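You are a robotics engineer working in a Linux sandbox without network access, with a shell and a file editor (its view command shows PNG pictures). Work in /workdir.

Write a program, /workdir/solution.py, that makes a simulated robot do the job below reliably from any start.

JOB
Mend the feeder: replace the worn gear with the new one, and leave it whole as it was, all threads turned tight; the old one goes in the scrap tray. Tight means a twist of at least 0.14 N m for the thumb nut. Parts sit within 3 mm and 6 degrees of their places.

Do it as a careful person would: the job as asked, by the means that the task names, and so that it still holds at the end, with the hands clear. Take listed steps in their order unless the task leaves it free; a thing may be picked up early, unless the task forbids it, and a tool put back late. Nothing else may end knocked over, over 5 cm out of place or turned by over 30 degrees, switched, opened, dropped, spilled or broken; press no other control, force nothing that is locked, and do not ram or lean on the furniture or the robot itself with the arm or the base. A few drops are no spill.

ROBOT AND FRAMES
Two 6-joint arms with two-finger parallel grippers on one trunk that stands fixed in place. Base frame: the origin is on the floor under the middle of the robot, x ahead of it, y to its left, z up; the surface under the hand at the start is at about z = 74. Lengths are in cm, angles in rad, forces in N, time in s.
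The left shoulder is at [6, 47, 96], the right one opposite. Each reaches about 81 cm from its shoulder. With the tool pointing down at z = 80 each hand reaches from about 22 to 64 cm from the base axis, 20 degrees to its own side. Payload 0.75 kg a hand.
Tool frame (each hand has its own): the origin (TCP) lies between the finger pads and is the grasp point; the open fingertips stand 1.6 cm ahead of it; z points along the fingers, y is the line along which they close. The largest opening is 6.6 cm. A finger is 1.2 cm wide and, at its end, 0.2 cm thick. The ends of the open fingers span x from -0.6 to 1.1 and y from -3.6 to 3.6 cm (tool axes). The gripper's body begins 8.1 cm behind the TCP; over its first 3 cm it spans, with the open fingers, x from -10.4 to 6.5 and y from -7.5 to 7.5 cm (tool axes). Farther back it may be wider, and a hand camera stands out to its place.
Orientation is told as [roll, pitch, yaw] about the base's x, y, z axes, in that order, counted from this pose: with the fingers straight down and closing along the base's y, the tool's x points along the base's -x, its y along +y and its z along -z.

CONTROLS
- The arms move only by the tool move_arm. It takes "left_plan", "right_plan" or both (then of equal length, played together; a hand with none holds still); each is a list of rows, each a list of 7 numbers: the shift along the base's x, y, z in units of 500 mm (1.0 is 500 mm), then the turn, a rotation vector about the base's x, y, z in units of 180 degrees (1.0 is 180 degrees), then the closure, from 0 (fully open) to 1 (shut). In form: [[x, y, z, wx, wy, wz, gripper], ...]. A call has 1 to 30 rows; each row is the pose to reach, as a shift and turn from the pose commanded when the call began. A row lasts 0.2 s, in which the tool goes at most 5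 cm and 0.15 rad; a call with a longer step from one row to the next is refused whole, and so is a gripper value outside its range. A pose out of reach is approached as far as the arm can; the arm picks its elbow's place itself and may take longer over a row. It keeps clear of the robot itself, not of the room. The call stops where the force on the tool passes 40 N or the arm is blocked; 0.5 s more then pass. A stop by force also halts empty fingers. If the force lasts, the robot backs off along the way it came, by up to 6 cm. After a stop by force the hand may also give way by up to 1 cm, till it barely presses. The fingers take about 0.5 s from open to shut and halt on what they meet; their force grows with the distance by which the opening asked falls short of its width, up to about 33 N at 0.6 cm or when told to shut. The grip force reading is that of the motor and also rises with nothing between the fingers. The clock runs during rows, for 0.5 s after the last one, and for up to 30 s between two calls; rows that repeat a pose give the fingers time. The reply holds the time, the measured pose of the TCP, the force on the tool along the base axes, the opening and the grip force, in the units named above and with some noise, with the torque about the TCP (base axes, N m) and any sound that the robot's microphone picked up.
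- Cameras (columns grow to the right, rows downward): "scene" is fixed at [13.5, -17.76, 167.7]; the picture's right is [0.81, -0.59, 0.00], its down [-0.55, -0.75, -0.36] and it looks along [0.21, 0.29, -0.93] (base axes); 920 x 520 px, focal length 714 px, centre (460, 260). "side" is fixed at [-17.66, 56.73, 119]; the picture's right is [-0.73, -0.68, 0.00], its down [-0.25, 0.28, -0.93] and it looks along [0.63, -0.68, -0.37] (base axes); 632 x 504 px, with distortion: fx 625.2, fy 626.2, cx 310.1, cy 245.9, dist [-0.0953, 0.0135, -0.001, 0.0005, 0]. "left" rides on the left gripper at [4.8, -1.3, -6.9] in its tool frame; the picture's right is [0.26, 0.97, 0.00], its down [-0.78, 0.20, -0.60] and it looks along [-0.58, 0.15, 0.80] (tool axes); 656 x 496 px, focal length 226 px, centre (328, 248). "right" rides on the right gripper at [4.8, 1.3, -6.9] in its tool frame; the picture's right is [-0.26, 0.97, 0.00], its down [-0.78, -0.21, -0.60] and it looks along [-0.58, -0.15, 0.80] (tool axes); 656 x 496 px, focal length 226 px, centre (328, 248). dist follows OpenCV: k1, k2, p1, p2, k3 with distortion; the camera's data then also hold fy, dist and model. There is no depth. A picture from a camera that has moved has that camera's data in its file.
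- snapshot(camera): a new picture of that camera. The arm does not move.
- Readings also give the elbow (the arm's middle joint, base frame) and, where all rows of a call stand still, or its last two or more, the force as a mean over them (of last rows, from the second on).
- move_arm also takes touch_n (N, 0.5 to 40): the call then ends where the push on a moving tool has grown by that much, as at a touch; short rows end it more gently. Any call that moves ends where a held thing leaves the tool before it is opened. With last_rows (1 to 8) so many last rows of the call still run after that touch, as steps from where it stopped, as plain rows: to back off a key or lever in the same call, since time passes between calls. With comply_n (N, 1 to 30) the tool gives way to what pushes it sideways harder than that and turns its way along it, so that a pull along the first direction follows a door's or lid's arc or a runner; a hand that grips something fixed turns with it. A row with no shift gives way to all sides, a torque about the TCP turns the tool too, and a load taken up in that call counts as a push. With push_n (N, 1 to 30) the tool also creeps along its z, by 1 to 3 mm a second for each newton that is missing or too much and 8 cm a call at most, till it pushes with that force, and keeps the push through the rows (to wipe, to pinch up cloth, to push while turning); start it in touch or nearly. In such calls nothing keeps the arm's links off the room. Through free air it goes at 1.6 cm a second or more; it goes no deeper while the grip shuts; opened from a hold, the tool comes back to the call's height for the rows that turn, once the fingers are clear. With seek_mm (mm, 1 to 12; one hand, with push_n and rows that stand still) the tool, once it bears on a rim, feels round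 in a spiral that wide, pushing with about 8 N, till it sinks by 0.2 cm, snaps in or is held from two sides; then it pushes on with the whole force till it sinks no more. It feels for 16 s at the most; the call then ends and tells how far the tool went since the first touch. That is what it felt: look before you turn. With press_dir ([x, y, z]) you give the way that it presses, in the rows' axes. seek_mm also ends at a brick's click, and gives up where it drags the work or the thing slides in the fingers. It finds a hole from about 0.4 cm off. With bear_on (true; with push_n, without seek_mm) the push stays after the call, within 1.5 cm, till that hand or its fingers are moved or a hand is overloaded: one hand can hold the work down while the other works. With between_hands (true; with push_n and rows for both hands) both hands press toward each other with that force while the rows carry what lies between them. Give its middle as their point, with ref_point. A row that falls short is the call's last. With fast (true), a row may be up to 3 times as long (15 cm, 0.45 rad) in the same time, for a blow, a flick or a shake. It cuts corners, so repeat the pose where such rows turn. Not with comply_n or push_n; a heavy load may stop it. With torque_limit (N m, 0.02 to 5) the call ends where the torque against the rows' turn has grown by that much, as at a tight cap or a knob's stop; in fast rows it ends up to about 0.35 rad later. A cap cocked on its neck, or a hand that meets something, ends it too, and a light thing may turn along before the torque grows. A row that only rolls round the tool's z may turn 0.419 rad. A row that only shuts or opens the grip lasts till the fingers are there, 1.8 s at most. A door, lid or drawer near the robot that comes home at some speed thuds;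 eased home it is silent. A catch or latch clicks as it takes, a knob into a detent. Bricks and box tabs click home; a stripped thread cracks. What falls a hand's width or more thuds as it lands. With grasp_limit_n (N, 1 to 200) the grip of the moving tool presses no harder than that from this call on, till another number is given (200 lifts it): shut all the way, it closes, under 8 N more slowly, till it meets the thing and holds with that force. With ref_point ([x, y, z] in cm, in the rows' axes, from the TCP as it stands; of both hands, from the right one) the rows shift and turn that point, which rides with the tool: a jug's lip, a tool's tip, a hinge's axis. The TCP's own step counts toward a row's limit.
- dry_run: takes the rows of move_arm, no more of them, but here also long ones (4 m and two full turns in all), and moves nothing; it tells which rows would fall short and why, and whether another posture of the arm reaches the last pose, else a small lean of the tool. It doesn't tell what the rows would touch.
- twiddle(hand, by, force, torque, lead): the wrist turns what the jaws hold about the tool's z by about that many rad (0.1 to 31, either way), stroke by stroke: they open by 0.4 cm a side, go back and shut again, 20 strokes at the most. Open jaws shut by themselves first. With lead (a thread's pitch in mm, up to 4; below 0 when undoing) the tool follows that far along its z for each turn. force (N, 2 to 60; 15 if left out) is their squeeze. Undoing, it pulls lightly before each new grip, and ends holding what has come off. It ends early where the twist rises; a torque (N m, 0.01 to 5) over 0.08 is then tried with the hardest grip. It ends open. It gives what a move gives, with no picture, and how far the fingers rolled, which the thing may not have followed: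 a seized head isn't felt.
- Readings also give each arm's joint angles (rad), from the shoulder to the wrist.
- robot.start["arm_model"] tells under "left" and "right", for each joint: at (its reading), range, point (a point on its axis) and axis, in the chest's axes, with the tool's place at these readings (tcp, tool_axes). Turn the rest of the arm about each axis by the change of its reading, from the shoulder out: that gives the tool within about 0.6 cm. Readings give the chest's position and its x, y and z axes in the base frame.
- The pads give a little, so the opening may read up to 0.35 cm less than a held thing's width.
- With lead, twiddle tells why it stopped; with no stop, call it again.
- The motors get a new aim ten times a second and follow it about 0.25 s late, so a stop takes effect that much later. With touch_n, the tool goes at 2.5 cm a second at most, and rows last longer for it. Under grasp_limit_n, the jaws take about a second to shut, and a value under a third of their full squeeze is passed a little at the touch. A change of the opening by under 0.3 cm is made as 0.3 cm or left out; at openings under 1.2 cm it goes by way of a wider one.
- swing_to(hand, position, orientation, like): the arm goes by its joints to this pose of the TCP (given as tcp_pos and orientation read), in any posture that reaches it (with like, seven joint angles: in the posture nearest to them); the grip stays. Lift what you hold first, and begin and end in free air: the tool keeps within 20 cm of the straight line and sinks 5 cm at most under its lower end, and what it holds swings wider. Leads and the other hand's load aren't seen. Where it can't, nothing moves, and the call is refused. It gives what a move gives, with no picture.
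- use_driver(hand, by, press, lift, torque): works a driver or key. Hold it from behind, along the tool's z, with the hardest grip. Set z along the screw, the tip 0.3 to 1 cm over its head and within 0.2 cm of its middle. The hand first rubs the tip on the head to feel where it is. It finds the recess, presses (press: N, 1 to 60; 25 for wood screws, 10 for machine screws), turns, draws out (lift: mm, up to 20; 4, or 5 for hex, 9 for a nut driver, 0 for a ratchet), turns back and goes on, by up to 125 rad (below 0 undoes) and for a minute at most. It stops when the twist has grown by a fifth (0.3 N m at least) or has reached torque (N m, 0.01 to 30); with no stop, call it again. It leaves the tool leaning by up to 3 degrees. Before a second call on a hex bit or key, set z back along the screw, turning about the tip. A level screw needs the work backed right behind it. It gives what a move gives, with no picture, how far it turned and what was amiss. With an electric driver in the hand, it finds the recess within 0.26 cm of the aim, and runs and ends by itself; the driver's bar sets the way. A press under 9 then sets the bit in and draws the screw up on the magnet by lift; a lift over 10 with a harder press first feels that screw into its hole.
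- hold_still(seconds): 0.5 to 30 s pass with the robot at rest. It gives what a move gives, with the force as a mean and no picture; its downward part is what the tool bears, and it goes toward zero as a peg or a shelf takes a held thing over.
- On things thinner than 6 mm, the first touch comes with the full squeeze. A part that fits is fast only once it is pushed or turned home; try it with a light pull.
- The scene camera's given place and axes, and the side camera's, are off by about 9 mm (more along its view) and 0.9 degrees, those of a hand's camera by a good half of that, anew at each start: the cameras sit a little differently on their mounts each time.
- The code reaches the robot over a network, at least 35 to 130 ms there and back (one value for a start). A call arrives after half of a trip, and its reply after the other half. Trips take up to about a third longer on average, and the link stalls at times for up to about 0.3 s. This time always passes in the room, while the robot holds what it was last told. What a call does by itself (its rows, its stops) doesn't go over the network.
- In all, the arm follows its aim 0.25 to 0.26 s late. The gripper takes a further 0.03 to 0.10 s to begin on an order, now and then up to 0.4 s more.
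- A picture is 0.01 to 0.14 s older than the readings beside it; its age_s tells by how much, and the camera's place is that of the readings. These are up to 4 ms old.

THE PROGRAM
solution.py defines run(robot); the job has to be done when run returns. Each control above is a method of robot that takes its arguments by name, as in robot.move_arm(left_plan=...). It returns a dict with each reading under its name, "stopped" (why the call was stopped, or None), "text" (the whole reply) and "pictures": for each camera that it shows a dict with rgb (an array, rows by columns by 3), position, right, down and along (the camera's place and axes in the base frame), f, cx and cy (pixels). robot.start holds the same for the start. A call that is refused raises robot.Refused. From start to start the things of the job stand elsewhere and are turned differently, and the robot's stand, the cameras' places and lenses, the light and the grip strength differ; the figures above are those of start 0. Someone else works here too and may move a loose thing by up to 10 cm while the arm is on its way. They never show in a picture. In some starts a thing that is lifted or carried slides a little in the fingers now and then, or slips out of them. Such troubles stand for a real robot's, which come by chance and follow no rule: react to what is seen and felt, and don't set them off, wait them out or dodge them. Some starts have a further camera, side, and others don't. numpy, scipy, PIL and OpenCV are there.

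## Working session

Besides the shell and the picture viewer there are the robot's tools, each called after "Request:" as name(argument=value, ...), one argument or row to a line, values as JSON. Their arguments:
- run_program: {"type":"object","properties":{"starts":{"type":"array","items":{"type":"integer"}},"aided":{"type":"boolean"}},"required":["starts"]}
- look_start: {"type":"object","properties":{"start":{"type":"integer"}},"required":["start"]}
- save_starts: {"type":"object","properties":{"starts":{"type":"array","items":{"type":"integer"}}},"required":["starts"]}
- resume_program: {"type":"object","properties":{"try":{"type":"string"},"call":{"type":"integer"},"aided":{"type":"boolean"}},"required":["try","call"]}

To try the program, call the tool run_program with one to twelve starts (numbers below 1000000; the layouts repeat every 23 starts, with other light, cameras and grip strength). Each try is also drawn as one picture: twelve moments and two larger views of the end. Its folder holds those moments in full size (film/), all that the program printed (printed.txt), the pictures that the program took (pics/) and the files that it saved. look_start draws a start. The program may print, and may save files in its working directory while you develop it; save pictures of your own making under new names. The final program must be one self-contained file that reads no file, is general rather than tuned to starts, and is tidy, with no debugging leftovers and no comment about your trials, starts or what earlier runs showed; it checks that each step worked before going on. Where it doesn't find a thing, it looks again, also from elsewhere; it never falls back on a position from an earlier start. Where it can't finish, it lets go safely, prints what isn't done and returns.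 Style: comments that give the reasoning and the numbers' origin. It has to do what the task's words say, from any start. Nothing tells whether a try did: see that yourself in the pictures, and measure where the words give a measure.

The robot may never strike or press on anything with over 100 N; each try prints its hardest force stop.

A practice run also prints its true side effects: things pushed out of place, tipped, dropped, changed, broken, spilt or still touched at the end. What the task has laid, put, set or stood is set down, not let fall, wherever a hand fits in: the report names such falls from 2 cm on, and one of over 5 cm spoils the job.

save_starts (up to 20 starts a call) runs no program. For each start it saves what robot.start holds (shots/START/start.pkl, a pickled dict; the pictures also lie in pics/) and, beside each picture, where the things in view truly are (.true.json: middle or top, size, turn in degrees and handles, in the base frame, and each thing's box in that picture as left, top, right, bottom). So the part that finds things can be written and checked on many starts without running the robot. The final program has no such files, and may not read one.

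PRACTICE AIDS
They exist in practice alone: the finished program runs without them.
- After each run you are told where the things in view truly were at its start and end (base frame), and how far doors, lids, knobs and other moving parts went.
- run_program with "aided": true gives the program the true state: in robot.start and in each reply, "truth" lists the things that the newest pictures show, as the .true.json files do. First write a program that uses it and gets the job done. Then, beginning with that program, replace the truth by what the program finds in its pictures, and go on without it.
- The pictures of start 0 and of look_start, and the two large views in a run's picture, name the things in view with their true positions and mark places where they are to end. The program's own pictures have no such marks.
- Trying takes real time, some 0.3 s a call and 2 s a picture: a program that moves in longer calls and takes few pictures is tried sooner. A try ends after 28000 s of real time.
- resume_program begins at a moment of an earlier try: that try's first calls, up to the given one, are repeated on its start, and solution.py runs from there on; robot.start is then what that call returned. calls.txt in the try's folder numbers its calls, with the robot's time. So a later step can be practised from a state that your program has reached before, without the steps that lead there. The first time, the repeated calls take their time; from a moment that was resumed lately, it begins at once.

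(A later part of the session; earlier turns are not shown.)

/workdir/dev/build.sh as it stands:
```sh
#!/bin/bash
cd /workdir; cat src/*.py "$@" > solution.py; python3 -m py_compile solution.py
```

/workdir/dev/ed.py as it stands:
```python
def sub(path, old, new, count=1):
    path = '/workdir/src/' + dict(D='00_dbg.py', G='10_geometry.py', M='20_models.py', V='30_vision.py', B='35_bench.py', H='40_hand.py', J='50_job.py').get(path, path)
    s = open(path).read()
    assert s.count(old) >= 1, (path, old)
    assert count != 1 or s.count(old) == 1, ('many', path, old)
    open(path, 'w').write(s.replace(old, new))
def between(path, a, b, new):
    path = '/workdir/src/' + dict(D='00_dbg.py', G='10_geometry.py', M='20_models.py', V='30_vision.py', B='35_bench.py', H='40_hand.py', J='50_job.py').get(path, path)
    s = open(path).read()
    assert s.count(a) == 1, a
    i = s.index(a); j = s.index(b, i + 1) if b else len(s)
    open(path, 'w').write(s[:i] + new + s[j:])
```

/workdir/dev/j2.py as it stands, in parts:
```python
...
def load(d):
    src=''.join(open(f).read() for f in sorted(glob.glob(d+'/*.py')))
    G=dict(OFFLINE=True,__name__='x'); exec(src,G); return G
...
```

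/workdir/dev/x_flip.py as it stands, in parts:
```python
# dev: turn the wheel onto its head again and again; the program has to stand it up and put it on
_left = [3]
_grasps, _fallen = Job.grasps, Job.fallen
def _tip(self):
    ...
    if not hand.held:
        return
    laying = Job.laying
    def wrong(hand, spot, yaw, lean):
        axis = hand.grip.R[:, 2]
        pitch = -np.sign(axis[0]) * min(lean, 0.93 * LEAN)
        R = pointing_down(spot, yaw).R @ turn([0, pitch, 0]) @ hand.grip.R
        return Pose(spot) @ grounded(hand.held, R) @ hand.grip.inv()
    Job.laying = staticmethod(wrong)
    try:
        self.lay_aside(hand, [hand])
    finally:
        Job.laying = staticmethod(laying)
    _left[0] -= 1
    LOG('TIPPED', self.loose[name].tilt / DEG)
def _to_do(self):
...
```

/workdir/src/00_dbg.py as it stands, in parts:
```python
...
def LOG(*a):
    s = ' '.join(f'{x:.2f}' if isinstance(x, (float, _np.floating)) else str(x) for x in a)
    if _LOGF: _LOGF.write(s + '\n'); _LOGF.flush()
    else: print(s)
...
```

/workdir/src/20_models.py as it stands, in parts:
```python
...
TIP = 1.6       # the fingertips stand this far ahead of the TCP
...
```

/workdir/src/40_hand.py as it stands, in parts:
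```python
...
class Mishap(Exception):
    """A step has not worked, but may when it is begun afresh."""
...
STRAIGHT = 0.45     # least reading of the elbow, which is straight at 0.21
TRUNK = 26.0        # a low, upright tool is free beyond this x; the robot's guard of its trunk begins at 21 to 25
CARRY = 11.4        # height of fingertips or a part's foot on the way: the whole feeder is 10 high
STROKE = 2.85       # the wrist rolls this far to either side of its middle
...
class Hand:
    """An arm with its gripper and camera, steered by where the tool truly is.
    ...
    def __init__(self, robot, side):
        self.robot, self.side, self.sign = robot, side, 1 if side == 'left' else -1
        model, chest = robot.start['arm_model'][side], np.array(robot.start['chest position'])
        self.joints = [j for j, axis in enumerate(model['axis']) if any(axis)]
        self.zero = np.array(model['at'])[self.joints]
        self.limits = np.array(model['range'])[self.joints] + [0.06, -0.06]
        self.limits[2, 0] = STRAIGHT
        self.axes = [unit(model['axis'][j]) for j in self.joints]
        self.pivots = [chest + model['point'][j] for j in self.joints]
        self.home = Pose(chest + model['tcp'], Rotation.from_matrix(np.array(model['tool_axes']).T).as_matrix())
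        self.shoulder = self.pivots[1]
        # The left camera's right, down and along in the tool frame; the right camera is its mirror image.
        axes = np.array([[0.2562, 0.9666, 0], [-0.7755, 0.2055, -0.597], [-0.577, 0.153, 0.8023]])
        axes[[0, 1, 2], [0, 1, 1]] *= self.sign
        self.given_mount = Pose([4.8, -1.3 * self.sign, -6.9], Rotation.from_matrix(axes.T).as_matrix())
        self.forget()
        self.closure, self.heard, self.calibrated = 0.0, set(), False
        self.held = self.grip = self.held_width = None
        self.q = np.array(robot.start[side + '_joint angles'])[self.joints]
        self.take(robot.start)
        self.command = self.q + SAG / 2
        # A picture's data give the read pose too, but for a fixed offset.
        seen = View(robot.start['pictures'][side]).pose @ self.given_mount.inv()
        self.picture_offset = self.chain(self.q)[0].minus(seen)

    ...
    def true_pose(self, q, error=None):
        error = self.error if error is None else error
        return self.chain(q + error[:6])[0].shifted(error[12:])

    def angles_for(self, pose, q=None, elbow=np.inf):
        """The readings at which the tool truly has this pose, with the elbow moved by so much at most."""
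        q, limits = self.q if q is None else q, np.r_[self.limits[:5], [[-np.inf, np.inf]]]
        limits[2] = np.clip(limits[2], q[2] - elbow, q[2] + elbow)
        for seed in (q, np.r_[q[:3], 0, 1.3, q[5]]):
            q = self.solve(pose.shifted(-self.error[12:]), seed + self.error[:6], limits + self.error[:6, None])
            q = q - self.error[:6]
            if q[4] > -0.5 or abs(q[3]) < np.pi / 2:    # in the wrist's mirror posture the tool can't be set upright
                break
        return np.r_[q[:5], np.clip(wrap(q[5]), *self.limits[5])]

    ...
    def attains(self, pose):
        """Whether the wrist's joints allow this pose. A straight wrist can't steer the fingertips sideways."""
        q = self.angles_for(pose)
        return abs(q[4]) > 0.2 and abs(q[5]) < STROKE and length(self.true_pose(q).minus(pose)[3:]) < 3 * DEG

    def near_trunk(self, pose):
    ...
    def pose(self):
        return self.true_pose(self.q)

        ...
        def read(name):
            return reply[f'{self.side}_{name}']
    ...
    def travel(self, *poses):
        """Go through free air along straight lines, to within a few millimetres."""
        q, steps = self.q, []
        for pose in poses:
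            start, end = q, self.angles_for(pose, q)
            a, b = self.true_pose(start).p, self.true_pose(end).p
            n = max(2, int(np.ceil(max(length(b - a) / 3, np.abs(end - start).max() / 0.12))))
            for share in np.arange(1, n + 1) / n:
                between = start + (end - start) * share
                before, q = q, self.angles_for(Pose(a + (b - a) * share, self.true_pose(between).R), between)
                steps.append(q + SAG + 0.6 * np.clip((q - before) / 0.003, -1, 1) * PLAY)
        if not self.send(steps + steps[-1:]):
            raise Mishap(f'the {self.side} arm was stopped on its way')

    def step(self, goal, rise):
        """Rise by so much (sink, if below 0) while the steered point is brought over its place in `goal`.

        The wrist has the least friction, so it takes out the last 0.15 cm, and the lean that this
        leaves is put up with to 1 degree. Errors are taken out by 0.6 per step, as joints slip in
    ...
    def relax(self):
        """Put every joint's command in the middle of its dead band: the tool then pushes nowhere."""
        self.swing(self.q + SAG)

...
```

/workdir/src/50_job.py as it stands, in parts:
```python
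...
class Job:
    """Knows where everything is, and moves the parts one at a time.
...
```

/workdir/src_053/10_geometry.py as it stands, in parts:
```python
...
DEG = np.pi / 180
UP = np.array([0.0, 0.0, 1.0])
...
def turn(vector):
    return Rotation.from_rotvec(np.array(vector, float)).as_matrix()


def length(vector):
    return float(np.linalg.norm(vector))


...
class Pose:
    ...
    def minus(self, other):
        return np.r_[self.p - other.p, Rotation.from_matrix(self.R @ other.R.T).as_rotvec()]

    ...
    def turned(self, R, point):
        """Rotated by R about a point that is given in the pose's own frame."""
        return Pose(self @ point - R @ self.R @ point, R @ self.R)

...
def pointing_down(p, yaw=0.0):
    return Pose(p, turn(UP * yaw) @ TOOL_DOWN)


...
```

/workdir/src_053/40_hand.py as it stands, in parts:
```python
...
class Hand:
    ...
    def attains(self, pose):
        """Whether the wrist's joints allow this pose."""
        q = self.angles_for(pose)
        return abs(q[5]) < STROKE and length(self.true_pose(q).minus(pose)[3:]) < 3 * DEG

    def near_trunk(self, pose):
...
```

```bash
cd /workdir; for f in runs/058_*/log.txt; do echo $f $(grep 'TRUE wheel\|^lay wheel' $f | sed 's/^lay wheel.* tilt \([0-9]*\)[.0-9]* margin.*/L\1/; s/.* tilt \([0-9]*\) est.*/\1/' | uniq | tr '\n' ' ' | cut -c1-500); done; d=runs/058_start2061; n=$(grep -n 'did not meet the ground' $d/log.txt | head -1 | cut -d: -f1); sed -n "$((n-22)),$((n+75))p" $d/log.txt | grep -v '   way' | sed 's/ q2.*//; s/ est-true.* yaw/ yaw/' | cut -c1-190
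```

```text
runs/058_start2060/log.txt L0 1 0 L72 73 180 L94 94 90 L14 14 0 L72 73 180 L94 92 90 L14 15 0 L73 75 180 L93 93 90 L14 14 0 L73 74 180 L93 93 90 L13 14 0 L73 73 180 L93 93 90 L14 13 0 L73 74 180 L94 94 90 L13 14 0 L73 73 180 L94 94 90 L14 14 0 L73 73 180 L94 94 90 L14 14 0
runs/058_start2061/log.txt L0 1 0 L74 74 180 L94 95 90 L28 28 0 L72 73 180 L94 95 90 L27 28 0 L72 72 180 L93 94 90 L47 48 0 L73 74 180 L94 95 90 L26 26 0 L73 75 180 L93 170 L93 152 L93 93 90 L38 37 0 L73 73 180 L93 94 90 L22 23 0 L72 73 180 L94 94 90 L47 48 0 L72 73 180
runs/058_start2064/log.txt L0 1 0 L74 74 180 L111 112 180 L93 94 90 L23 24 0 L73 73 180 L94 95 180 L94 94 90 L23 25 0 L73 73 180 L111 112 180 L94 94 90 L23 24 0 L73 73 180 L93 94 90 L23 25 0 L72 72 180 L111 112 180 L94 94 90 L23 24 0 L73 73 180 L94 96 90 L23 24 0 L68 69 180 L92 93 90 L23 25 0 L73 73 180
runs/058_start2067/log.txt L0 1 0 L73 75 180 L93 94 90 L14 14 0 L73 75 180 L94 94 90 L28 29 0 L73 74 180 L94 92 90 L14 15 0 L69 71 180 L94 96 90 L14 14 0 L73 75 180 L94 93 90 L14 14 0 L73 74 180 L94 94 90 L14 15 0 L70 71 180 L94 94 90 L14 14 0 L73 73 180 L94 93 90 L23 24 0
spot wheel 1.34 tilt 180.00 [-4.5  23.05  1.57] moved [ 0.05 -0.    0.04]
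      TRUE wheel [-4.9 22.9 -0. ] yaw 7.00 tilt 180 est tilt 180.00
DRY [34.08 34.31 76.46] yaw -30.89 lean 43.00 every row is in reach
   step #617 p [-4.25 22.89  2.83] off [-0.16  0.1 ] lean [-33.5  20.1] B 4.0 F [-3  1] tw 0.07 w 5.04
   step #618 p [-4.19 22.76  2.57] off [-0.11 -0.03] lean [-33.7  20.5] B 4.4 F [-3  0] tw 0.04 w 5.04
   step #619 p [-4.12 22.84  2.3 ] off [-0.03  0.04] lean [-33.8  20.4] B 4.9 F [-3  1] tw 0.01 w 5.04
   step #620 p [-4.03 22.82  2.13] off [0.05 0.03] lean [-33.9  20.3] B 5.0 F [-2  2] tw -0.05 w 5.04
   step #621 p [-4.02 22.87  1.83] off [0.07 0.07] lean [-34.1  20.2] B 4.0 F [-1  2] tw 0.01 w 5.04
   step #622 p [-4.05 22.88  1.55] off [0.04 0.08] lean [-34.1  20.2] B 4.4 F [-2  0] tw 0.08 w 5.04
   step #623 p [-4.07 22.83  1.28] off [0.02 0.03] lean [-33.9  20.3] B 6.0 F [-2  0] tw 0.05 w 5.04
shut #624 p [-4.1  22.74  1.25] off [-0.02 -0.05] lean [-33.8  20.6] B 3.5 F [-2  0] tw 0.01 w 3.06
   step #625 p [-4.04 22.78  2.51] off [0.06 0.04] lean [ 1.2 -0.5] B -7.0 F [-1  0] tw -0.09 w 3.06
lay wheel [ 5.9  21.05  0.  ] -90.89 lean 43.00 tilt 93.33 margin 0.70 False room 7.25 ways [38.63]
fixed left 6 0.84 135 [ 0.01 -0.01 -0.  ] [-0.13  0.13 -0.13]
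held wheel 0.79 111 [-0.08  0.01 -0.02 -0.09  0.01  0.06] | 0.79 111 [-0.09  0.01 -0.01 -0.09 -0.01  0.06]
      TRUE wheel [-3.1 22.9 10.1] yaw 0.00 tilt 170 est tilt 170.26
PIC k072_wheel_lay_aside
   step #628 p [-14.58  -1.99   9.4 ] off [-20.46 -22.53] lean [-36.4 -35.1] B 3.0 F [-2  2] tw -0.08 w 3.06
NOTE held back
   step #630 p [-0.32 11.21  9.21] off [-6.2  -9.34] lean [-7.  20.1] B -4.5 F [ 1 -1] tw 0.02 w 3.06
   step #631 p [-0.4  5.6 43.9] off [ -6.28 -14.94] lean [ 43.9 -33.2] B 3.5 F [-4  4] tw 0.08 w 3.06
NOTE held back
MISHAP the feed wheel did not meet the ground where it should #632
MOVE get clear of wheel #632
   step #634 p [-0.45  5.53 44.85] off [-0.16  0.31] lean [ 44.2 -33. ] B -5.4 F [ 4 -4] tw -0.10 w 3.06
   step #635 p [-0.56  5.6  45.49] off [-0.28  0.38] lean [ 44.1 -33.1] B -5.0 F [ 3 -4] tw -0.11 w 3.06
MOVE lay down wheel #635
lay wheel [-9.1  20.05  0.  ] -0.89 lean 43.00 tilt 93.32 margin 0.70 False room 4.04 ways [26.53]
fixed left 7 0.94 179 [-0.12  0.06 -0.12] [-0.1   0.32  0.29]
held wheel 0.81 115 [ 0.   -0.01 -0.03  6.87  0.04  7.31] | 0.81 115 [ 0.   -0.01 -0.03  6.87  0.04  7.31]
      TRUE wheel [-5.9 15.1 19.6] yaw 18.00 tilt 152 est tilt 151.82
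PIC k073_wheel_lay_aside
   step #639 p [-5.22 15.13 21.26] off [ 3.39 -4.91] lean [-26.7   7.2] B 2.2 F [-4  4] tw 0.01 w 3.06
NOTE held back
   step #641 p [-5.57 15.53 21.37] off [ 3.04 -4.51] lean [-27.9   6.8] B 1.1 F [-2  4] tw -0.07 w 3.06
NOTE held back
MISHAP the feed wheel did not meet the ground where it should #642
MOVE get clear of wheel #642
   step #644 p [-5.14 15.14 22.55] off [ 0.29 -0.32] lean [-26.1   4.9] B -4.2 F [1 0] tw 0.04 w 3.06
   step #645 p [-9.76 19.14 30.58] off [-4.33  3.67] lean [-43.5  21.9] B 0.9 F [-4  5] tw -0.08 w 3.06
MOVE lay down wheel #645
lay wheel [8.9  9.05 0.  ] -240.89 lean 43.00 tilt 93.31 margin 0.70 False room 5.50 ways [47.45]
NOTE 648 left stopped in row 22 (left hand): the force on the tool passed its limit at 49 N (the readings are from after the stop); the commanded pose is now the measured one ['stopped in ro
MISHAP the left arm was stopped on its way #648
MOVE get clear of wheel #648
   step #650 p [11.8   7.96  3.47] off [-0.01 -1.27] lean [ 23.  -28.2] B -4.9 F [ 2 -4] tw 0.01 w 3.06
   step #651 p [ 6.77  7.4  11.99] off [-5.04 -1.83] lean [27.2  8.8] B 2.7 F [-6 10] tw 0.06 w 3.06
MOVE lay down wheel #651
lay wheel [8.9  9.05 0.  ] -240.89 lean 43.00 tilt 93.31 margin 0.70 False room 5.50 ways [47.45]
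NOTE 652 left stopped in row 8 (left hand): the force on the tool passed its limit at 59 N (the readings are from after the stop); the commanded pose is now the measured one ['stopped in row
MISHAP the left arm was stopped on its way #652
MOVE get clear of wheel #652
   step #654 p [11.18  2.31  7.08] off [-0.52 -0.93] lean [ 13.8 -41.2] B -4.9 F [ 2 -3] tw 0.03 w 3.06
   step #655 p [-12.16 -12.05  31.13] off [-23.86 -15.29] lean [-43.1 -11.7] B 2.5 F [-4  6] tw -0.07 w 3.06
MOVE lay down wheel #655
lay wheel [8.9  9.05 0.  ] -240.89 lean 43.00 tilt 93.31 margin 0.70 False room 5.50 ways [47.45]
fixed left 9 0.89 250 [-0.14  0.05  0.06] [-0.15 -0.16 -0.21]
held wheel 0.80 101 [ 0.01  0.01 -0.03 -0.12  0.47  0.16] | 0.80 100 [ 0.01  0.01 -0.03 -0.08  0.48  0.11]
      TRUE wheel [9.1 9.3 3.6] yaw -154.00 tilt 93 est tilt 92.51
PIC k074_wheel_lay_aside
   step #659 p [8.8  9.78 4.04] off [0.12 0.31] lean [ 27.3 -50.3] B 1.3 F [-2  1] tw 0.01 w 3.06
   step #660 p [8.7  9.77 3.64] off [0.02 0.3 ] lean [ 26.9 -50.5] B 2.5 F [2 0] tw 0.01 w 3.06
   step #661 p [8.44 9.85 2.91] off [-0.24  0.37] lean [ 26.7 -50.6] B 3.6 F [-1  2] tw -0.01 w 3.06
   step #662 p [8.46 9.84 2.53] off [-0.22  0.37] lean [ 27.  -50.5] B 3.7 F [-1  2] tw -0.01 w 3.06
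   step #663 p [8.5  9.8  2.19] off [-0.18  0.33] lean [ 27.4 -50.2] B 2.7 F [0 1] tw 0.01 w 3.06
   step #664 p [8.47 9.86 1.79] off [-0.21  0.38] lean [ 27.4 -50.2] B 3.4 F [0 1] tw -0.02 w 3.06
   step #665 p [8.43 9.81 1.6 ] off [-0.25  0.34] lean [ 27.6 -50.2] B 6.7 F [-4  4] tw -0.00 w 3.06
   step #666 p [8.47 9.75 1.58] off [-0.21  0.28] lean [ 27.5 -50.2] B 11.3 F [-8  7] tw -0.02 w 3.06
open #668 p [8.82 9.42 1.14] off  lean [-20.  34.] B -1.7 F [ 2 -1] tw 0.02 w 4.45
   step #669 p [8.94 9.42 1.71] off [ 0.13 -0.01] lean [-20.1  33.9] B -3.3 F [2 0] tw -0.01 w 4.45
   step #670 p [8.93 9.3  2.34] off [ 0.11 -0.12] lean [-19.9  34.1] B -5.2 F [ 2 -1] tw 0.01 w 4.45
fixed left 6 0.89 265 [ 0.03  0.01 -0.03] [-0.06  0.02  0.09]
PIC k075_wheel_set_down
spot wheel 1.66 tilt 90.00 [8.72 9.97 1.6 ] moved [-0.17  0.99  1.6 ]
      TRUE wheel [8.9 9.3 0.8] yaw -150.00 tilt 90 est tilt 90.00
MOVE put on 3 wheel #672
stance wheel yaw 119.32 lean 9.50 to axis 80.50 room 2.00 cost 15.63
fixed left 6 0.83 239 [0.03 0.01 0.13] [-0.03  0.27  0.  ]
PIC k076_wheel_pick_up
spot wheel 1.37 tilt 90.00 [8.7  9.95 1.56] moved [-0.02 -0.02 -0.05]
      TRUE wheel [8.9 9.3 0.8] yaw -150.00 tilt 90 est tilt 90.00
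   step #677 p [9.16 9.24 4.76] off [ 0.09 -0.05] lean [ 4.4 -7.9] B 2.9 F [0 0] tw 0.09 w 4.95
   step #678 p [9.23 9.24 4.32] off [ 0.16 -0.05] lean [ 4.4 -7.9] B 2.3 F [0 0] tw 0.08 w 4.95
   step #679 p [9.19 9.39 3.83] off [0.12 0.11] lean [ 4.3 -8.2] B 2.2 F [0 0] tw 0.02 w 4.95
   step #680 p [9.18 9.3  3.4 ] off [0.11 0.01] lean [ 4.3 -8. ] B 2.6 F [ 1 -2] tw 0.08 w 4.95
   step #681 p [9.05 9.38 2.89] off [-0.01  0.1 ] lean [ 4.4 -8.1] B 3.0 F [ 2 -1] tw -0.05 w 4.95
```

```bash
cd /workdir; cat dev/xlib.py | head -40; ls shots | tr '\n' ' '; python3 - <<'EOF'
import pickle,glob,numpy as np
np.set_printoptions(precision=2,suppress=True,linewidth=200)
for k in (70,71,72,73,74):
    f=glob.glob(f'runs/058_start2061/k{k:03d}*')[0]
    d=pickle.load(open(f,'rb')); print(f.split('/')[-1], d.get('q'), d['tool'][0] if 'tool' in d else '', d['tool'][1][:,2] if 'tool' in d else '')
s=pickle.load(open(glob.glob('shots/*/start.pkl')[0],'rb'))
print(s['arm_model']['left'])
EOF
sed -n 624,656p runs/058_start2061/calls.txt | tr '\n' ';'
```

```text
import numpy as np, pickle, time
from scipy.spatial.transform import Rotation as Rot
R0=np.diag([-1.,1,-1])
def ori2R(o): return Rot.from_euler('xyz',o).as_matrix()@R0
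def RR(yaw=0,pitch=0,roll=0): return ori2R(np.radians([roll,pitch,yaw]))
LOG=[]
class Arm:
    def __init__(s,robot,side,last=None):
        s.r=robot; s.side=side; s.last=last or robot.start; s.g=0.0
    @property
    def p(s): return np.array(s.last[s.side+'_tcp_pos'],float)
    @property
    def R(s): return ori2R(s.last[s.side+'_orientation'])
    @property
    def F(s): return np.array(s.last[s.side+'_wrist_force'],float)
    @property
    def w(s): return s.last[s.side+'_width']
    def rec(s,rep,tag=''):
        s.last=rep
        d={k:v for k,v in rep.items() if k not in('pictures','arm_model')}
        d['tag']=tag
        LOG.append(d)
        return rep
    def show(s,tag=''):
        l=s.last; k=s.side
        print(f"{tag:14s} t={l['time_s']:.1f} p={l[k+'_tcp_pos']} o={l[k+'_orientation']} F={l[k+'_wrist_force']} T={l[k+'_wrist_torque']} w={l[k+'_width']} gf={l[k+'_grip_force']} stop={l['stopped']}")
    def rel(s,d=(0,0,0),w=(0,0,0),g=None,step=3.0,rstep=0.12,hold=0,n=None,**kw):
        d=np.array(d,float); w=np.array(w,float)
        if g is not None: s.g=g
        if n is None: n=max(1,int(np.ceil(max(np.linalg.norm(d)/step,np.linalg.norm(w)/rstep))))
        rows=[list(d*(i+1)/n/50)+list(w*(i+1)/n/np.pi)+[s.g] for i in range(n)]
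        rows+= [rows[-1]]*hold
        rows=[[float(x) for x in r] for r in rows]
        return s.rec(s.r.move_arm(**{s.side+'_plan':rows},**kw))
    def goto(s,p,R,iters=2,**kw):
        for i in range(iters):
            d=np.array(p)-s.p; w=Rot.from_matrix(R@s.R.T).as_rotvec()
            if i and np.linalg.norm(d)<0.05 and np.linalg.norm(w)<0.005: break
            s.rel(d,w,**kw)
        return s.last
0 1 10 11 12 13 14 15 16 17 18 19 2 20 21 22 3 4 5 6 7 8 9 k070_wheel_pick_up.pkl [ 0.54  0.17  2.85 -0.02 -0.67 -0.01] [34.47 33.9  80.64] [ 0.6  -0.36 -0.72]
k071_wheel_pick_up.pkl [ 0.53  0.32  2.85 -0.03 -0.81 -0.01] [33.87 34.5  78.18] [ 0.58 -0.35 -0.73]
k072_wheel_lay_aside.pkl [ 0.5  -0.2   2.7  -0.59 -0.03  0.36] [35.99 34.14 86.61] [ 0.52 -0.29 -0.8 ]
k073_wheel_lay_aside.pkl [ 0.78 -0.22  2.18  3.06 -0.92 -2.71] [33.81 26.23 96.07] [ 0.23 -0.16 -0.96]
k074_wheel_lay_aside.pkl [0.46 0.49 2.13 1.91 0.4  0.71] [47.62 21.43 79.08] [ 0.34 -0.59 -0.73]
{'at': [0.48171, -0.00489, 0.00017, 1.59366, 0.0, 1.57202, 0.47822], 'range': [[-3.05433, 3.05433], [-1.81514, 1.22173], [0.0, 0.0], [0.03491, 3.10669], [-3.05433, 3.05433], [-1.8326, 2.19911], [-3.05433, 3.05433]], 'point': [[6.0, 47.0, -4.81], [6.0, 47.0, 0.0], [6.0, 47.0, 0.0], [11.15, 44.31, 30.03], [28.87, 35.05, 29.67], [37.73, 30.41, 29.49], [37.55, 30.51, 19.02]], 'axis': [[0.0, 0.0, -1.0], [0.4633, 0.8862, 0.0], [0.0, 0.0, 0.0], [0.4633, 0.8862, 0.0], [-0.8861, 0.4632, 0.0179], [0.4633, 0.8862, 0.0001], [0.0169, -0.0089, 0.9998]], 'slides': [False, False, False, False, False, False, False], 'tcp': [37.4, 30.59, 9.52], 'tool_axes': [[-0.9999, 0.0027, 0.0161], [0.0028, 1.0, 0.0088], [-0.0161, 0.0089, -0.9998]]}
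624 824.3 s move_arm;625 825.1 s move_arm;626 831.3 s move_arm;627 831.4 s snapshot;628 834.8 s move_arm;629 835.6 s swing_to;630 838.4 s move_arm;631 842.4 s move_arm;632 843.2 s swing_to;633 844.0 s swing_to;634 844.8 s move_arm;635 845.6 s move_arm;636 855.3 s move_arm;637 856.0 s move_arm;638 856.1 s snapshot;639 857.3 s move_arm;640 858.1 s swing_to;641 858.9 s move_arm;642 859.7 s swing_to;643 860.5 s swing_to;644 861.5 s move_arm;645 863.1 s move_arm;646 870.7 s move_arm;647 871.9 s move_arm;648 876.8 s move_arm;649 877.6 s swing_to;650 878.4 s move_arm;651 880.2 s move_arm;652 887.0 s move_arm;653 887.9 s swing_to;654 888.7 s move_arm;655 892.3 s move_arm;656 903.6 s move_arm;
```

```bash
cd /workdir; cat > dev/q1.py <<'EOF'
import glob, pickle, sys
OFFLINE=True
exec(''.join(open(f).read() for f in sorted(glob.glob('/workdir/src/[0-5]*.py'))))
class R: pass
r=R(); r.start=pickle.load(open('/workdir/shots/0/start.pkl','rb'))
h=Hand(r,'left')
if __name__=='__main__':
  for z in (76,87,100):
    print(z,[ (d, *np.round(h.angles_for(pointing_down([6+d,47,z]))[[2,4]],2).tolist()) for d in (16,18,20,22,24,26,30,35,40,50,58)])
  print(h.limits)
EOF
python3 dev/q1.py; python3 - <<'EOF'
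import pickle,glob,numpy as np,collections
rows=[]
for f in glob.glob('/workdir/runs/0[45]*/k*.pkl'):
    if 'scene' in f: continue
    d=pickle.load(open(f,'rb'))
    if 'q' in d: rows.append((d['q'][3],d['q'][4],f.split('/')[-2]))
q=np.array([r[:2] for r in rows]); print(len(q))
print('q4 pct',np.percentile(q[:,1],[0,.1,.5,1,2,5,50]).round(2),'|q3|',np.percentile(abs(q[:,0]),[50,90,99,99.5,99.9,100]).round(2))
print(collections.Counter(r[2] for r in rows if r[1]<0.25 or abs(r[0])>1.6))
EOF
```

```text
76 [(16, 2.8, 0.23), (18, 2.73, 0.27), (20, 2.67, 0.31), (22, 2.59, 0.35), (24, 2.52, 0.38), (26, 2.45, 0.42), (30, 2.3, 0.5), (35, 2.11, 0.6), (40, 1.9, 0.71), (50, 1.4, 0.96), (58, 0.78, 1.27)]
87 [(16, 2.69, 0.9), (18, 2.63, 0.88), (20, 2.57, 0.86), (22, 2.5, 0.86), (24, 2.44, 0.86), (26, 2.37, 0.87), (30, 2.23, 0.89), (35, 2.04, 0.94), (40, 1.83, 1.01), (50, 1.33, 1.22), (58, 0.65, 1.53)]
100 [(16, 2.35, 1.46), (18, 2.3, 1.43), (20, 2.26, 1.4), (22, 2.2, 1.38), (24, 2.15, 1.37), (26, 2.09, 1.36), (30, 1.96, 1.35), (35, 1.79, 1.37), (40, 1.58, 1.41), (50, 1.03, 1.6), (58, 0.45, 1.71)]
[[-2.99  2.99]
 [-1.76  1.16]
 [ 0.45  3.05]
 [-2.99  2.99]
 [-1.77  2.14]
 [-2.99  2.99]]
2416
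q4 pct [-1.25 -0.87 -0.03  0.26  0.34  0.45  1.17] |q3| [0.06 1.14 2.03 2.19 2.84 3.06]
Counter({'057_start2067': 31, '058_start2067': 28, '058_start2061': 17, '056_start2066': 12, '058_start2064': 11, '057_start2061': 5, '056_start2067': 4, '055_start2064': 4, '055_start2067': 4, '058_start2060': 4, '054_start2064': 4, '056_start2064': 2, '057_start2064': 2, '055_start2060': 2, '055_start2066': 2, '057_start2066': 2, '056_start2060': 2, '056_start2061': 2, '054_start2067': 2, '055_start2070': 1})
```

```bash
cd /workdir/dev; cat > e60.py <<'EOF'
from ed import *
sub('H', """TRUNK = 26.0 """, """BENT = 0.2          # least bend of the wrist: rows through a straight one may stall, or end in its mirror posture
TWISTED = 2.0       # most roll of the forearm; beyond it, merely rising can straighten the wrist
TRUNK = 26.0 """)
sub('H', """        self.limits[2, 0] = STRAIGHT
""", """        self.limits[2, 0], self.limits[3], self.limits[4, 0] = STRAIGHT, (-TWISTED, TWISTED), BENT
""")
sub('H', """            if q[4] > -0.5 or abs(q[3]) < np.pi / 2:    # in the wrist's mirror posture the tool can't be set upright
""", """            if abs(q[3]) < TWISTED - 0.01:      # else the pose may lie the other way round
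""")
sub('H', """        \"\"\"Whether the wrist's joints allow this pose. A straight wrist can't steer the fingertips sideways.\"\"\"
        q = self.angles_for(pose)
        return abs(q[4]) > 0.2 and abs(q[5]) < STROKE and length(self.true_pose(q).minus(pose)[3:]) < 3 * DEG
""", """        \"\"\"Whether the wrist's joints allow this pose.\"\"\"
        q = self.angles_for(pose)
        return abs(q[5]) < STROKE and length(self.true_pose(q).minus(pose)[3:]) < 3 * DEG
""")
sub('H', """            raise Mishap(f'the {self.side} arm was stopped on its way')
""", """            raise Mishap(f'the {self.side} arm was stopped on its way')
        LOG('ARRIVED', np.abs(self.command - self.q).max(), 'q', self.q)  #dbg
        if np.abs(self.command - self.q).max() > 0.2:       # sag and friction leave 0.05 rad
            self.relax()
            raise Mishap(f'the {self.side} arm was held back on its way')
""")
sub('../dev/x_flip.py', """    Job.laying = staticmethod(wrong)
""", """    Job.laying = staticmethod(wrong)
    _left[0] -= 1
""")
sub('../dev/x_flip.py', """    _left[0] -= 1
    LOG('TIPPED'""", """    LOG('TIPPED'""")
sub('../dev/x_flip.py', "_left = [3]", "_left = [4]")
EOF
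python3 e60.py; cat > q2.py <<'EOF'
exec(open('/workdir/dev/q1.py').read().replace("__name__=='__main__'","0"))
import time
for d in (24,30,36,44,52):
    for lean in (19,38):
        s=''
        for a in range(0,360,15):
            tool=pointing_down([6+d,47,76.5],0).turned(turn(turn(UP*a*DEG)@[0,lean*DEG,0]),[0,0,TIP])
            s+='#' if h.attains(tool) else '.'
        print(d,lean,s)
EOF
python3 q2.py; cd ..; dev/build.sh dev/x_flip.py
```

```text
24 19 ############.###########
24 38 ##########.....#########
30 19 ###########...##########
30 38 ###########...##########
36 19 ########################
36 38 ###########...##########
44 19 ########################
44 38 ###########...##########
52 19 ########################
52 38 .....#######.#######....
```

Request:
run_program(
  starts=[2061,2064,2066],
  aided=true,
)

```text
start 2061: the program ran to its end; ended at 801 s after 629 calls; force stops 0; side effects: none; picture: runs/059_start2061/film.png
truly, at the start (base frame, cm): new gear middle [27.8, 19.8, 75.4], turned -103.0 degrees; feeder cover middle [36.0, 10.0, 81.6], turned -90.0 degrees; thumb nut middle [36.0, 6.7, 82.7], turned -90.0 degrees; feed wheel middle [36.0, 10.0, 83.2], turned -90.0 degrees; worn gear middle [36.0, 10.0, 80.0], turned -90.0 degrees; scrap tray top [37.1, -6.3, 74.4], turned -55.0 degrees; terminal block middle [38.0, 40.2, 75.8], turned -90.0 degrees; blue fuse middle [32.5, 40.2, 75.8], turned -90.0 degrees; spares dish middle [27.8, 19.8, 74.6], turned -103.0 degrees; memory card middle [43.5, 43.0, 76.2], turned -90.0 degrees; feeder leaflet middle [59.0, 15.4, 87.3], turned -87.0 degrees; module stand middle [38.0, 43.0, 74.7], turned -90.0 degrees; terminal block middle [38.0, 45.8, 75.8],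 turned -90.0 degrees; red fuse middle [32.5, 45.8, 75.8], turned -90.0 degrees; scrap tray middle [37.1, -6.3, 75.1], turned -55.0 degrees; printer controller middle [38.5, 64.0, 76.5], turned -90.0 degrees
truly, at the end (base frame, cm): new gear middle [27.8, 19.8, 75.4], turned -103.0 degrees; feeder cover middle [36.0, 10.0, 81.6], turned -90.0 degrees; thumb nut middle [36.0, 6.7, 82.7], turned -90.0 degrees; feed wheel middle [36.0, 10.0, 83.3], turned -147.0 degrees; worn gear middle [36.0, 10.0, 80.0], turned -90.0 degrees; scrap tray top [37.1, -6.3, 74.4], turned -55.0 degrees; red fuse middle [32.5, 45.8, 75.8], turned -90.0 degrees; blue fuse middle [32.5, 40.2, 75.8], turned -90.0 degrees; terminal block middle [38.0, 45.8, 75.8], turned -90.0 degrees; terminal block middle [38.0, 40.2, 75.8], turned -90.0 degrees; module stand middle [38.0, 43.0, 74.7], turned -90.0 degrees; memory card middle [43.5, 43.0, 76.2], turned -90.0 degrees; fan bridge middle [22.0, 64.0, 74.7], turned -87.0 degrees; spares dish middle [27.8, 19.8, 74.6], turned -103.0 degrees; printer controller middle [38.5, 64.0, 76.5], turned -90.0 degrees
Trying again: the feed wheel is not where it was.
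Trying again: the feed wheel is not where it was.
Trying again: the feed wheel is not where it was.
Trying again: the feed wheel is not where it was.
Trying again: the feed wheel is not where it was.

start 2064: the program ran to its end; ended at 873 s after 711 calls; force stops 0; side effects: none; picture: runs/059_start2064/film.png
truly, at the start (base frame, cm): new gear middle [32.7, 19.2, 75.4], turned -60.0 degrees; feeder cover middle [41.0, 10.0, 81.6], turned -90.0 degrees; thumb nut middle [41.0, 6.7, 82.7], turned -90.0 degrees; feed wheel middle [41.0, 10.0, 83.2], turned -90.0 degrees; worn gear middle [41.0, 10.0, 80.0], turned -90.0 degrees; scrap tray top [45.5, -1.1, 74.4], turned -65.0 degrees; scrap tray middle [45.5, -1.1, 75.1], turned -65.0 degrees; spares dish middle [32.7, 19.2, 74.6], turned -60.0 degrees; blue fuse middle [37.5, 40.2, 75.8], turned -90.0 degrees; terminal block middle [43.0, 40.2, 75.8], turned -90.0 degrees; red fuse middle [37.5, 45.8, 75.8], turned -90.0 degrees; memory card middle [48.5, 43.0, 76.2], turned -90.0 degrees; module stand middle [43.0, 43.0, 74.7], turned -90.0 degrees; terminal block middle [43.0, 45.8, 75.8], turned -90.0 degrees; feeder leaflet middle [66.4, 12.4, 87.3], turned -90.0 degrees
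truly, at the end (base frame, cm): new gear middle [32.7, 19.2, 75.4], turned -60.0 degrees; feeder cover middle [41.0, 10.0, 81.6], turned -90.0 degrees; thumb nut middle [41.0, 6.7, 82.7], turned -90.0 degrees; feed wheel middle [41.0, 10.0, 83.3], turned 163.0 degrees; worn gear middle [41.0, 10.0, 80.0], turned -90.0 degrees; scrap tray top [45.5, -1.1, 74.4], turned -65.0 degrees; red fuse middle [37.5, 45.8, 75.8], turned -90.0 degrees; blue fuse middle [37.5, 40.2, 75.8], turned -90.0 degrees; terminal block middle [43.0, 45.8, 75.8], turned -90.0 degrees; terminal block middle [43.0, 40.2, 75.8], turned -90.0 degrees; module stand middle [43.0, 43.0, 74.7], turned -90.0 degrees; memory card middle [48.5, 43.0, 76.2], turned -90.0 degrees; fan bridge middle [27.0, 64.0, 74.7], turned -87.0 degrees; spares dish middle [32.7, 19.2, 74.6], turned -60.0 degrees; printer controller middle [43.5, 64.0, 76.5], turned -90.0 degrees
Trying again: the feed wheel is not where it was.
Trying again: the feed wheel is not where it was.
Trying again: the feed wheel is not where it was.
Trying again: the feed wheel is not where it was.

start 2066: the program ran to its end; ended at 748 s after 565 calls; force stops 0; side effects: none; picture: runs/059_start2066/film.png
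truly, at the start (base frame, cm): new gear middle [35.1, 22.7, 75.4], turned -53.0 degrees; feeder cover middle [46.0, 10.0, 81.6], turned -90.0 degrees; thumb nut middle [46.0, 6.7, 82.7], turned -90.0 degrees; feed wheel middle [46.0, 10.0, 83.2], turned -90.0 degrees; worn gear middle [46.0, 10.0, 80.0], turned -90.0 degrees; scrap tray top [33.5, 7.7, 74.4], turned 58.0 degrees; blue fuse middle [42.5, 40.2, 75.8], turned -90.0 degrees; terminal block middle [48.0, 40.2, 75.8], turned -90.0 degrees; red fuse middle [42.5, 45.8, 75.8], turned -90.0 degrees; scrap tray middle [33.5, 7.7, 75.1], turned 58.0 degrees; spares dish middle [35.1, 22.7, 74.6], turned -53.0 degrees; terminal block middle [48.0, 45.8, 75.8], turned -90.0 degrees; memory card middle [53.5, 43.0, 76.2], turned -90.0 degrees; module stand middle [48.0, 43.0, 74.7], turned -90.0 degrees; feeder leaflet middle [64.0, 9.2, 87.3], turned -92.0 degrees; printer controller middle [48.5, 64.0, 76.5], turned -90.0 degrees
truly, at the end (base frame, cm): new gear middle [35.1, 22.7, 75.4], turned -53.0 degrees; feeder cover middle [46.0, 10.0, 81.6], turned -90.0 degrees; thumb nut middle [46.0, 6.7, 82.7], turned -90.0 degrees; feed wheel middle [46.0, 10.0, 83.3], turned 123.0 degrees; worn gear middle [46.0, 10.0, 80.0], turned -90.0 degrees; scrap tray top [33.5, 7.7, 74.4], turned 58.0 degrees; red fuse middle [42.5, 45.8, 75.8], turned -90.0 degrees; blue fuse middle [42.5, 40.2, 75.8], turned -90.0 degrees; terminal block middle [48.0, 45.8, 75.8], turned -90.0 degrees; terminal block middle [48.1, 40.2, 75.8], turned -89.0 degrees; module stand middle [48.0, 43.0, 74.7], turned -90.0 degrees; spares dish middle [35.1, 22.7, 74.6], turned -53.0 degrees; memory card middle [53.5, 43.0, 76.2],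 turned -90.0 degrees
Trying again: the feed wheel is not where it was.
Trying again: the feed wheel is not where it was.
Trying again: the feed wheel is not where it was.
Trying again: the feed wheel is not where it was.
Trying again: the feed wheel is not where it was.
Trying again: the feed wheel is not where it was.
Trying again: the feed wheel is not where it was.
Trying again: the feed wheel did not meet the ground where it should.
```

```bash
cd /workdir; for f in runs/059_*/log.txt; do echo $f $(grep 'TRUE wheel\|^lay wheel' $f | sed 's/^lay wheel.* tilt \([0-9]*\)[.0-9]* margin.*/L\1/; s/.* tilt \([0-9]*\) est.*/\1/' | uniq | tr '\n' ' ' | cut -c1-500); grep ARRIVED $f | sort -k2 -n | tail -2; done
```

```text
runs/059_start2061/log.txt L0 1 0 L73 72 180 L94 96 90 L23 24 0 L73 74 180 L93 94 90 L23 23 0 L73 75 180 L94 94 90 L14 14 0 L72 73 180 L93 95 90 L23 23 0 1 0
ARRIVED 0.03 q [0.48 0.46 2.08 1.54 0.31 1.06]
ARRIVED 0.03 q [0.55 0.36 2.24 1.7  0.28 0.97]
runs/059_start2064/log.txt L0 1 0 L71 71 180 L105 105 180 L94 94 90 L14 14 0 L73 73 180 L93 94 90 L23 24 0 L69 70 180 L111 112 180 L94 94 90 L14 14 0 L73 72 180 L94 95 180 L94 95 90 L28 29 0 1 0
ARRIVED 0.04 q [ 1.13  1.1   0.76 -0.22  1.86  2.73]
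ARRIVED 0.04 q [0.38 0.65 1.37 0.27 1.68 0.37]
runs/059_start2066/log.txt L0 1 0 L72 73 180 L93 94 90 L47 48 0 L73 73 180 L94 95 90 L47 48 0 L73 73 180 L94 95 90 L47 48 0 L72 73 L0 0 1 0 1 0
ARRIVED 0.04 q [ 0.76  0.75  1.04 -0.01  1.32 -0.8 ]
ARRIVED 0.04 q [0.26 0.61 1.83 1.1  0.8  0.96]
```

```bash
cd /workdir; d=runs/059_start2066; n=$(grep -n 'did not meet the ground' $d/log.txt | head -1 | cut -d: -f1); sed -n "$((n-14)),$((n+8))p" $d/log.txt | grep -v '   way' | sed 's/ q2.*//; s/ est-true.* yaw/ yaw/' | cut -c1-170; cat src/35_bench.py; k=$(sed -n "$((n-14)),$((n))p" $d/log.txt | grep PIC | tail -1 | cut -d' ' -f2); python3 - <<EOF
import pickle,glob,numpy as np
np.set_printoptions(precision=2,suppress=True)
d=pickle.load(open('$d/$k.pkl','rb')); print(d['tool'], d['F'][0])
last=None
for f in sorted(glob.glob('$d/k*.pkl')):
    d=pickle.load(open(f,'rb'))
    t=[(t['centre'],t['yaw'],t.get('size')) for t in (d.get('truth') or []) if t['name']=='terminal block' and t['centre'][1]<42]
    if t and t!=last: print(f.split('/')[-1],t); last=t
EOF
```

```text
   step #475 p [ 3.09 16.27  0.81] off [ 0.14 -0.06] lean [-0.2 35.1] B 2.7 F [-2  1] tw 0.13 w 4.93
   step #476 p [ 2.81 16.31  0.65] off [-0.14 -0.02] lean [ 0.6 35. ] B 2.5 F [-4  0] tw 0.11 w 4.93
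   step #477 p [ 2.92 16.36  0.84] off [-0.04  0.03] lean [ 0. 35.] B -4.1 F [ 7 -1] tw 0.05 w 4.93
shut #478 p [ 2.91 16.35  0.89] off [-0.05  0.02] lean [ 0. 35.] B -0.4 F [ 6 -1] tw 0.07 w 3.04
   step #479 p [ 2.95 16.84  0.52] off [0.05 0.49] lean [-0.8 -0.1] B -5.9 F [ 4 -1] tw -0.08 w 3.04
   step #480 p [ 3.08 16.79  0.94] off [0.17 0.44] lean [-1.  -0.1] B -5.1 F [6 0] tw -0.09 w 3.04
lay wheel [-3.34 20.47  0.  ] -90.53 lean 35.34 tilt 72.99 margin 0.70 False room 5.76 ways [39.5]
ARRIVED 0.01 q [ 0.69  0.69  1.6  -0.48  1.28 -0.63]
fixed left 6 1.00 14 [ 0.03 -0.    0.03] [ 0.02 -0.14 -0.07]
held wheel 0.81 91 [ 0.01  0.01 -0.03  6.21  0.32  7.78] | 0.81 91 [ 0.01  0.01 -0.03  6.21  0.32  7.78]
      TRUE wheel [-3.6 20.5  3.7] yaw -168.00 tilt 73 est tilt 73.16
PIC k057_wheel_lay_aside
   step #483 p [-3.28 21.38  4.22] off [0.08 1.07] lean [ -0.3 -54.8] B 11.1 F [-9  8] tw -0.39 w 3.04
   step #484 p [-3.18 21.36  4.11] off [0.17 1.05] lean [ -0.5 -54.8] B 13.8 F [-9  9] tw -0.57 w 3.04
MISHAP the feed wheel did not meet the ground where it should #484
MOVE get clear of wheel #484
   step #486 p [-3.17 21.37  4.43] off [0.08 0.98] lean [ -0.6 -54.8] B -4.9 F [0 0] tw 0.00 w 3.04
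   step #487 p [-3.1  21.32  5.02] off [0.16 0.92] lean [ -0.4 -54.7] B -5.2 F [ 1 -1] tw 0.09 w 3.04
   step #488 p [-3.1  21.31  5.61] off [0.15 0.92] lean [ -0.3 -54.7] B -3.7 F [ 2 -2] tw 0.08 w 3.04
MOVE lay down wheel #488
lay wheel [-0.34 11.47  0.  ] -90.53 lean 37.91 tilt 0.15 margin 0.70 False room 4.51 ways [46.61]
ARRIVED 0.01 q [ 0.32  0.59  1.84  1.01  0.73 -2.03]
fixed left 6 0.83 114 [-0.01  0.08  0.01] [ 0.25 -0.21  0.05]


class Bench:
    """The bench top as one view shows it, laid out in square cells.

    `bare` is where the bench's own colour shows. `top` also takes in whatever is narrower than
    16 cm, so the things of the job lie within it, and the leaflet with its drawings does not.
    """

    CELL = 0.25
    GRID = np.stack(np.meshgrid(np.arange(10, 80, CELL), np.arange(-50, 50, CELL), [BENCH], indexing='ij'), -1)[:, :, 0]

    def __init__(self, view):
        pixels = view.project(self.GRID).astype(np.float32)
        flat = cv2.remap(view.smooth, pixels[..., 0], pixels[..., 1], cv2.INTER_LINEAR)
        # The hands' common working area is mostly bare. The bench's tint varies by 0.015 across it,
        # and is 0.04 or more from that of grey and white things.
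        working = (np.abs(self.GRID[..., :2] - [40, 5]) < [10, 20]).all(-1) & view.inside(pixels)
        self.colour = np.median(tint(flat[working]), axis=0)
        bare = (np.abs(tint(flat) - self.colour) < [0.03, 0.025, 0.45]).all(-1).astype(np.uint8)
        pieces = cv2.connectedComponents(cv2.morphologyEx(bare, cv2.MORPH_OPEN, self.disc(1)))[1]
        self.bare = pieces == np.bincount(pieces[working])[1:].argmax() + 1
        rim = len(self.disc(16))
        top = cv2.morphologyEx(np.pad(self.bare, rim).astype(np.uint8), cv2.MORPH_CLOSE, self.disc(16))
        self.top = top[rim:-rim, rim:-rim] > 0
        self.room, self.inland, self.outside = (distance_transform_edt(np.pad(mask, 1))[1:-1, 1:-1] * self.CELL
                                                for mask in (self.bare, self.top, ~self.top))

    def disc(self, diameter):
        return cv2.getStructuringElement(cv2.MORPH_ELLIPSE, (int(diameter / self.CELL) | 1,) * 2)

    def cell(self, points):
        index = np.round((np.asarray(points)[..., :2] - self.GRID[0, 0, :2]) / self.CELL).astype(int)
        return tuple(np.clip(index, 0, np.array(self.top.shape) - 1).T)

    def gap(self, points):
        """How far points keep from what borders the top. That is taken to rise at 50 degrees, as the leaflet does."""
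        out = self.outside[self.cell(points)] - self.inland[self.cell(points)]
        return ((points[:, 2] - BENCH) * np.cos(50 * DEG) - out * np.sin(50 * DEG)).min()
(array([42.95, 29.94, 79.35]), array([[ 0.  ,  1.  ,  0.01],
       [ 0.82, -0.  ,  0.58],
       [ 0.58,  0.  , -0.82]])) [46.34 10.53 74.  ]
k001_scene.pkl [([48.0, 40.2, 75.8], -90.0, [2.0, 1.4, 2.2])]
k017_wheel_set_down.pkl [([48.1, 40.2, 75.8], -89.0, [2.0, 1.4, 2.2])]
```

```bash
cd /workdir; d=runs/059_start2066; n=$(grep -n 'PIC k017' $d/log.txt | head -1 | cut -d: -f1); sed -n "$((n-20)),$((n+1))p" $d/log.txt | grep -v '   way' | sed 's/ q2.*//; s/ est-true.* yaw/ yaw/' | cut -c1-150; python3 - <<EOF
import pickle,glob,numpy as np
np.set_printoptions(precision=2,suppress=True)
for k in (13,14,15,16,17):
    f=glob.glob('$d/k%03d*.pkl'%k)[0]; d=pickle.load(open(f,'rb')); print(f.split('/')[-1], d['tool'][0] if 'tool' in d else '', d['tool'][1][:,2] if 'tool' in d else '', d['tool'][1][:,0] if 'tool' in d else '', [t['centre'] for t in (d.get('truth') or []) if t['name']=='terminal block'])
EOF
```

```text
lay wheel [ 0.66 11.47  0.  ] 89.47 lean 43.00 tilt 93.91 margin 0.70 False room 5.50 ways [47.61]
ARRIVED 0.02 q [0.26 0.63 1.82 1.09 0.8  0.99]
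fixed left 10 0.90 147 [-0.05 -0.08 -0.07] [ 0.14 -0.91  0.43]
held wheel 0.76 159 [-0.04  0.04 -0.03 -7.03  0.01 -7.09] | 0.76 155 [-0.04  0.04 -0.03 -7.02  0.04 -7.09]
      TRUE wheel [ 0.7 11.5  3.4] yaw -34.00 tilt 94 est tilt 93.92
PIC k016_wheel_lay_aside
   step #129 p [ 0.86 12.35  3.73] off [0.14 0.24] lean [ -1.  -57.2] B 2.9 F [-3  1] tw 0.04 w 3.07
   step #130 p [ 0.8  12.36  3.39] off [0.08 0.26] lean [ -1.2 -57.2] B 2.5 F [-2  1] tw 0.04 w 3.07
   step #131 p [ 0.67 12.38  2.81] off [-0.05  0.28] lean [ -1.2 -57.1] B 2.6 F [-4  1] tw 0.05 w 3.07
   step #132 p [ 0.66 12.4   2.3 ] off [-0.06  0.29] lean [ -1.  -57.2] B 3.2 F [-5  2] tw 0.08 w 3.07
   step #133 p [ 0.66 12.4   1.99] off [-0.05  0.3 ] lean [ -1.  -57.2] B 2.7 F [-4  1] tw 0.08 w 3.07
   step #134 p [ 0.65 12.31  1.75] off [-0.07  0.21] lean [ -1.1 -57.2] B 2.5 F [-6  1] tw 0.05 w 3.07
   step #135 p [ 0.71 12.25  1.59] off [-0.    0.15] lean [ -1.1 -57.2] B 5.4 F [-7  2] tw 0.15 w 3.07
   step #136 p [ 0.93 12.21  1.56] off [0.21 0.1 ] lean [ -0.7 -57.2] B 9.0 F [-5  1] tw 0.41 w 3.07
open #138 p [ 0.96 11.97  1.04] off  lean [ 0.6 39.2] B -1.4 F [-1  0] tw 0.05 w 4.35
   step #139 p [ 1.24 11.89  1.7 ] off [ 0.27 -0.08] lean [ 0.  39.4] B -3.5 F [ 5 -1] tw 0.01 w 4.35
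   step #140 p [ 1.29 11.89  2.14] off [ 0.33 -0.08] lean [-0.  39.4] B -4.1 F [ 7 -2] tw -0.03 w 4.35
   step #141 p [ 1.01 11.93  2.34] off [ 0.05 -0.04] lean [ 0.6 39.3] B -4.8 F [ 5 -2] tw -0.07 w 4.35
ARRIVED 0.03 q [0.26 0.62 1.81 1.08 0.82 1.  ]
fixed left 6 0.86 182 [0.07 0.17 0.14] [-0.56  0.53  0.03]
PIC k017_wheel_set_down
k013_wheel_pick_up.pkl [47.31 28.35 80.13] [ 0.01  0.61 -0.79] [ 0.   -0.79 -0.61] [[48.0, 40.2, 75.8], [48.0, 45.8, 75.8]]
k014_wheel_pick_up.pkl [47.05 28.3  80.19] [-0.17  0.66 -0.73] [ 0.18 -0.71 -0.68] [[48.0, 40.2, 75.8], [48.0, 45.8, 75.8]]
k015_wheel_pick_up.pkl [46.86 28.77 77.99] [-0.17  0.67 -0.73] [ 0.18 -0.7  -0.69] [[48.0, 40.2, 75.8], [48.0, 45.8, 75.8]]
k016_wheel_lay_aside.pkl [47.11 23.75 78.73] [-0.01 -0.68 -0.73] [-0.01 -0.73  0.68] [[48.0, 40.2, 75.8], [48.0, 45.8, 75.8]]
k017_wheel_set_down.pkl [47.38 23.49 79.68] [-0.01 -0.68 -0.73] [-0.04 -0.73  0.68] [[48.1, 40.2, 75.8], [48.0, 45.8, 75.8]]
```

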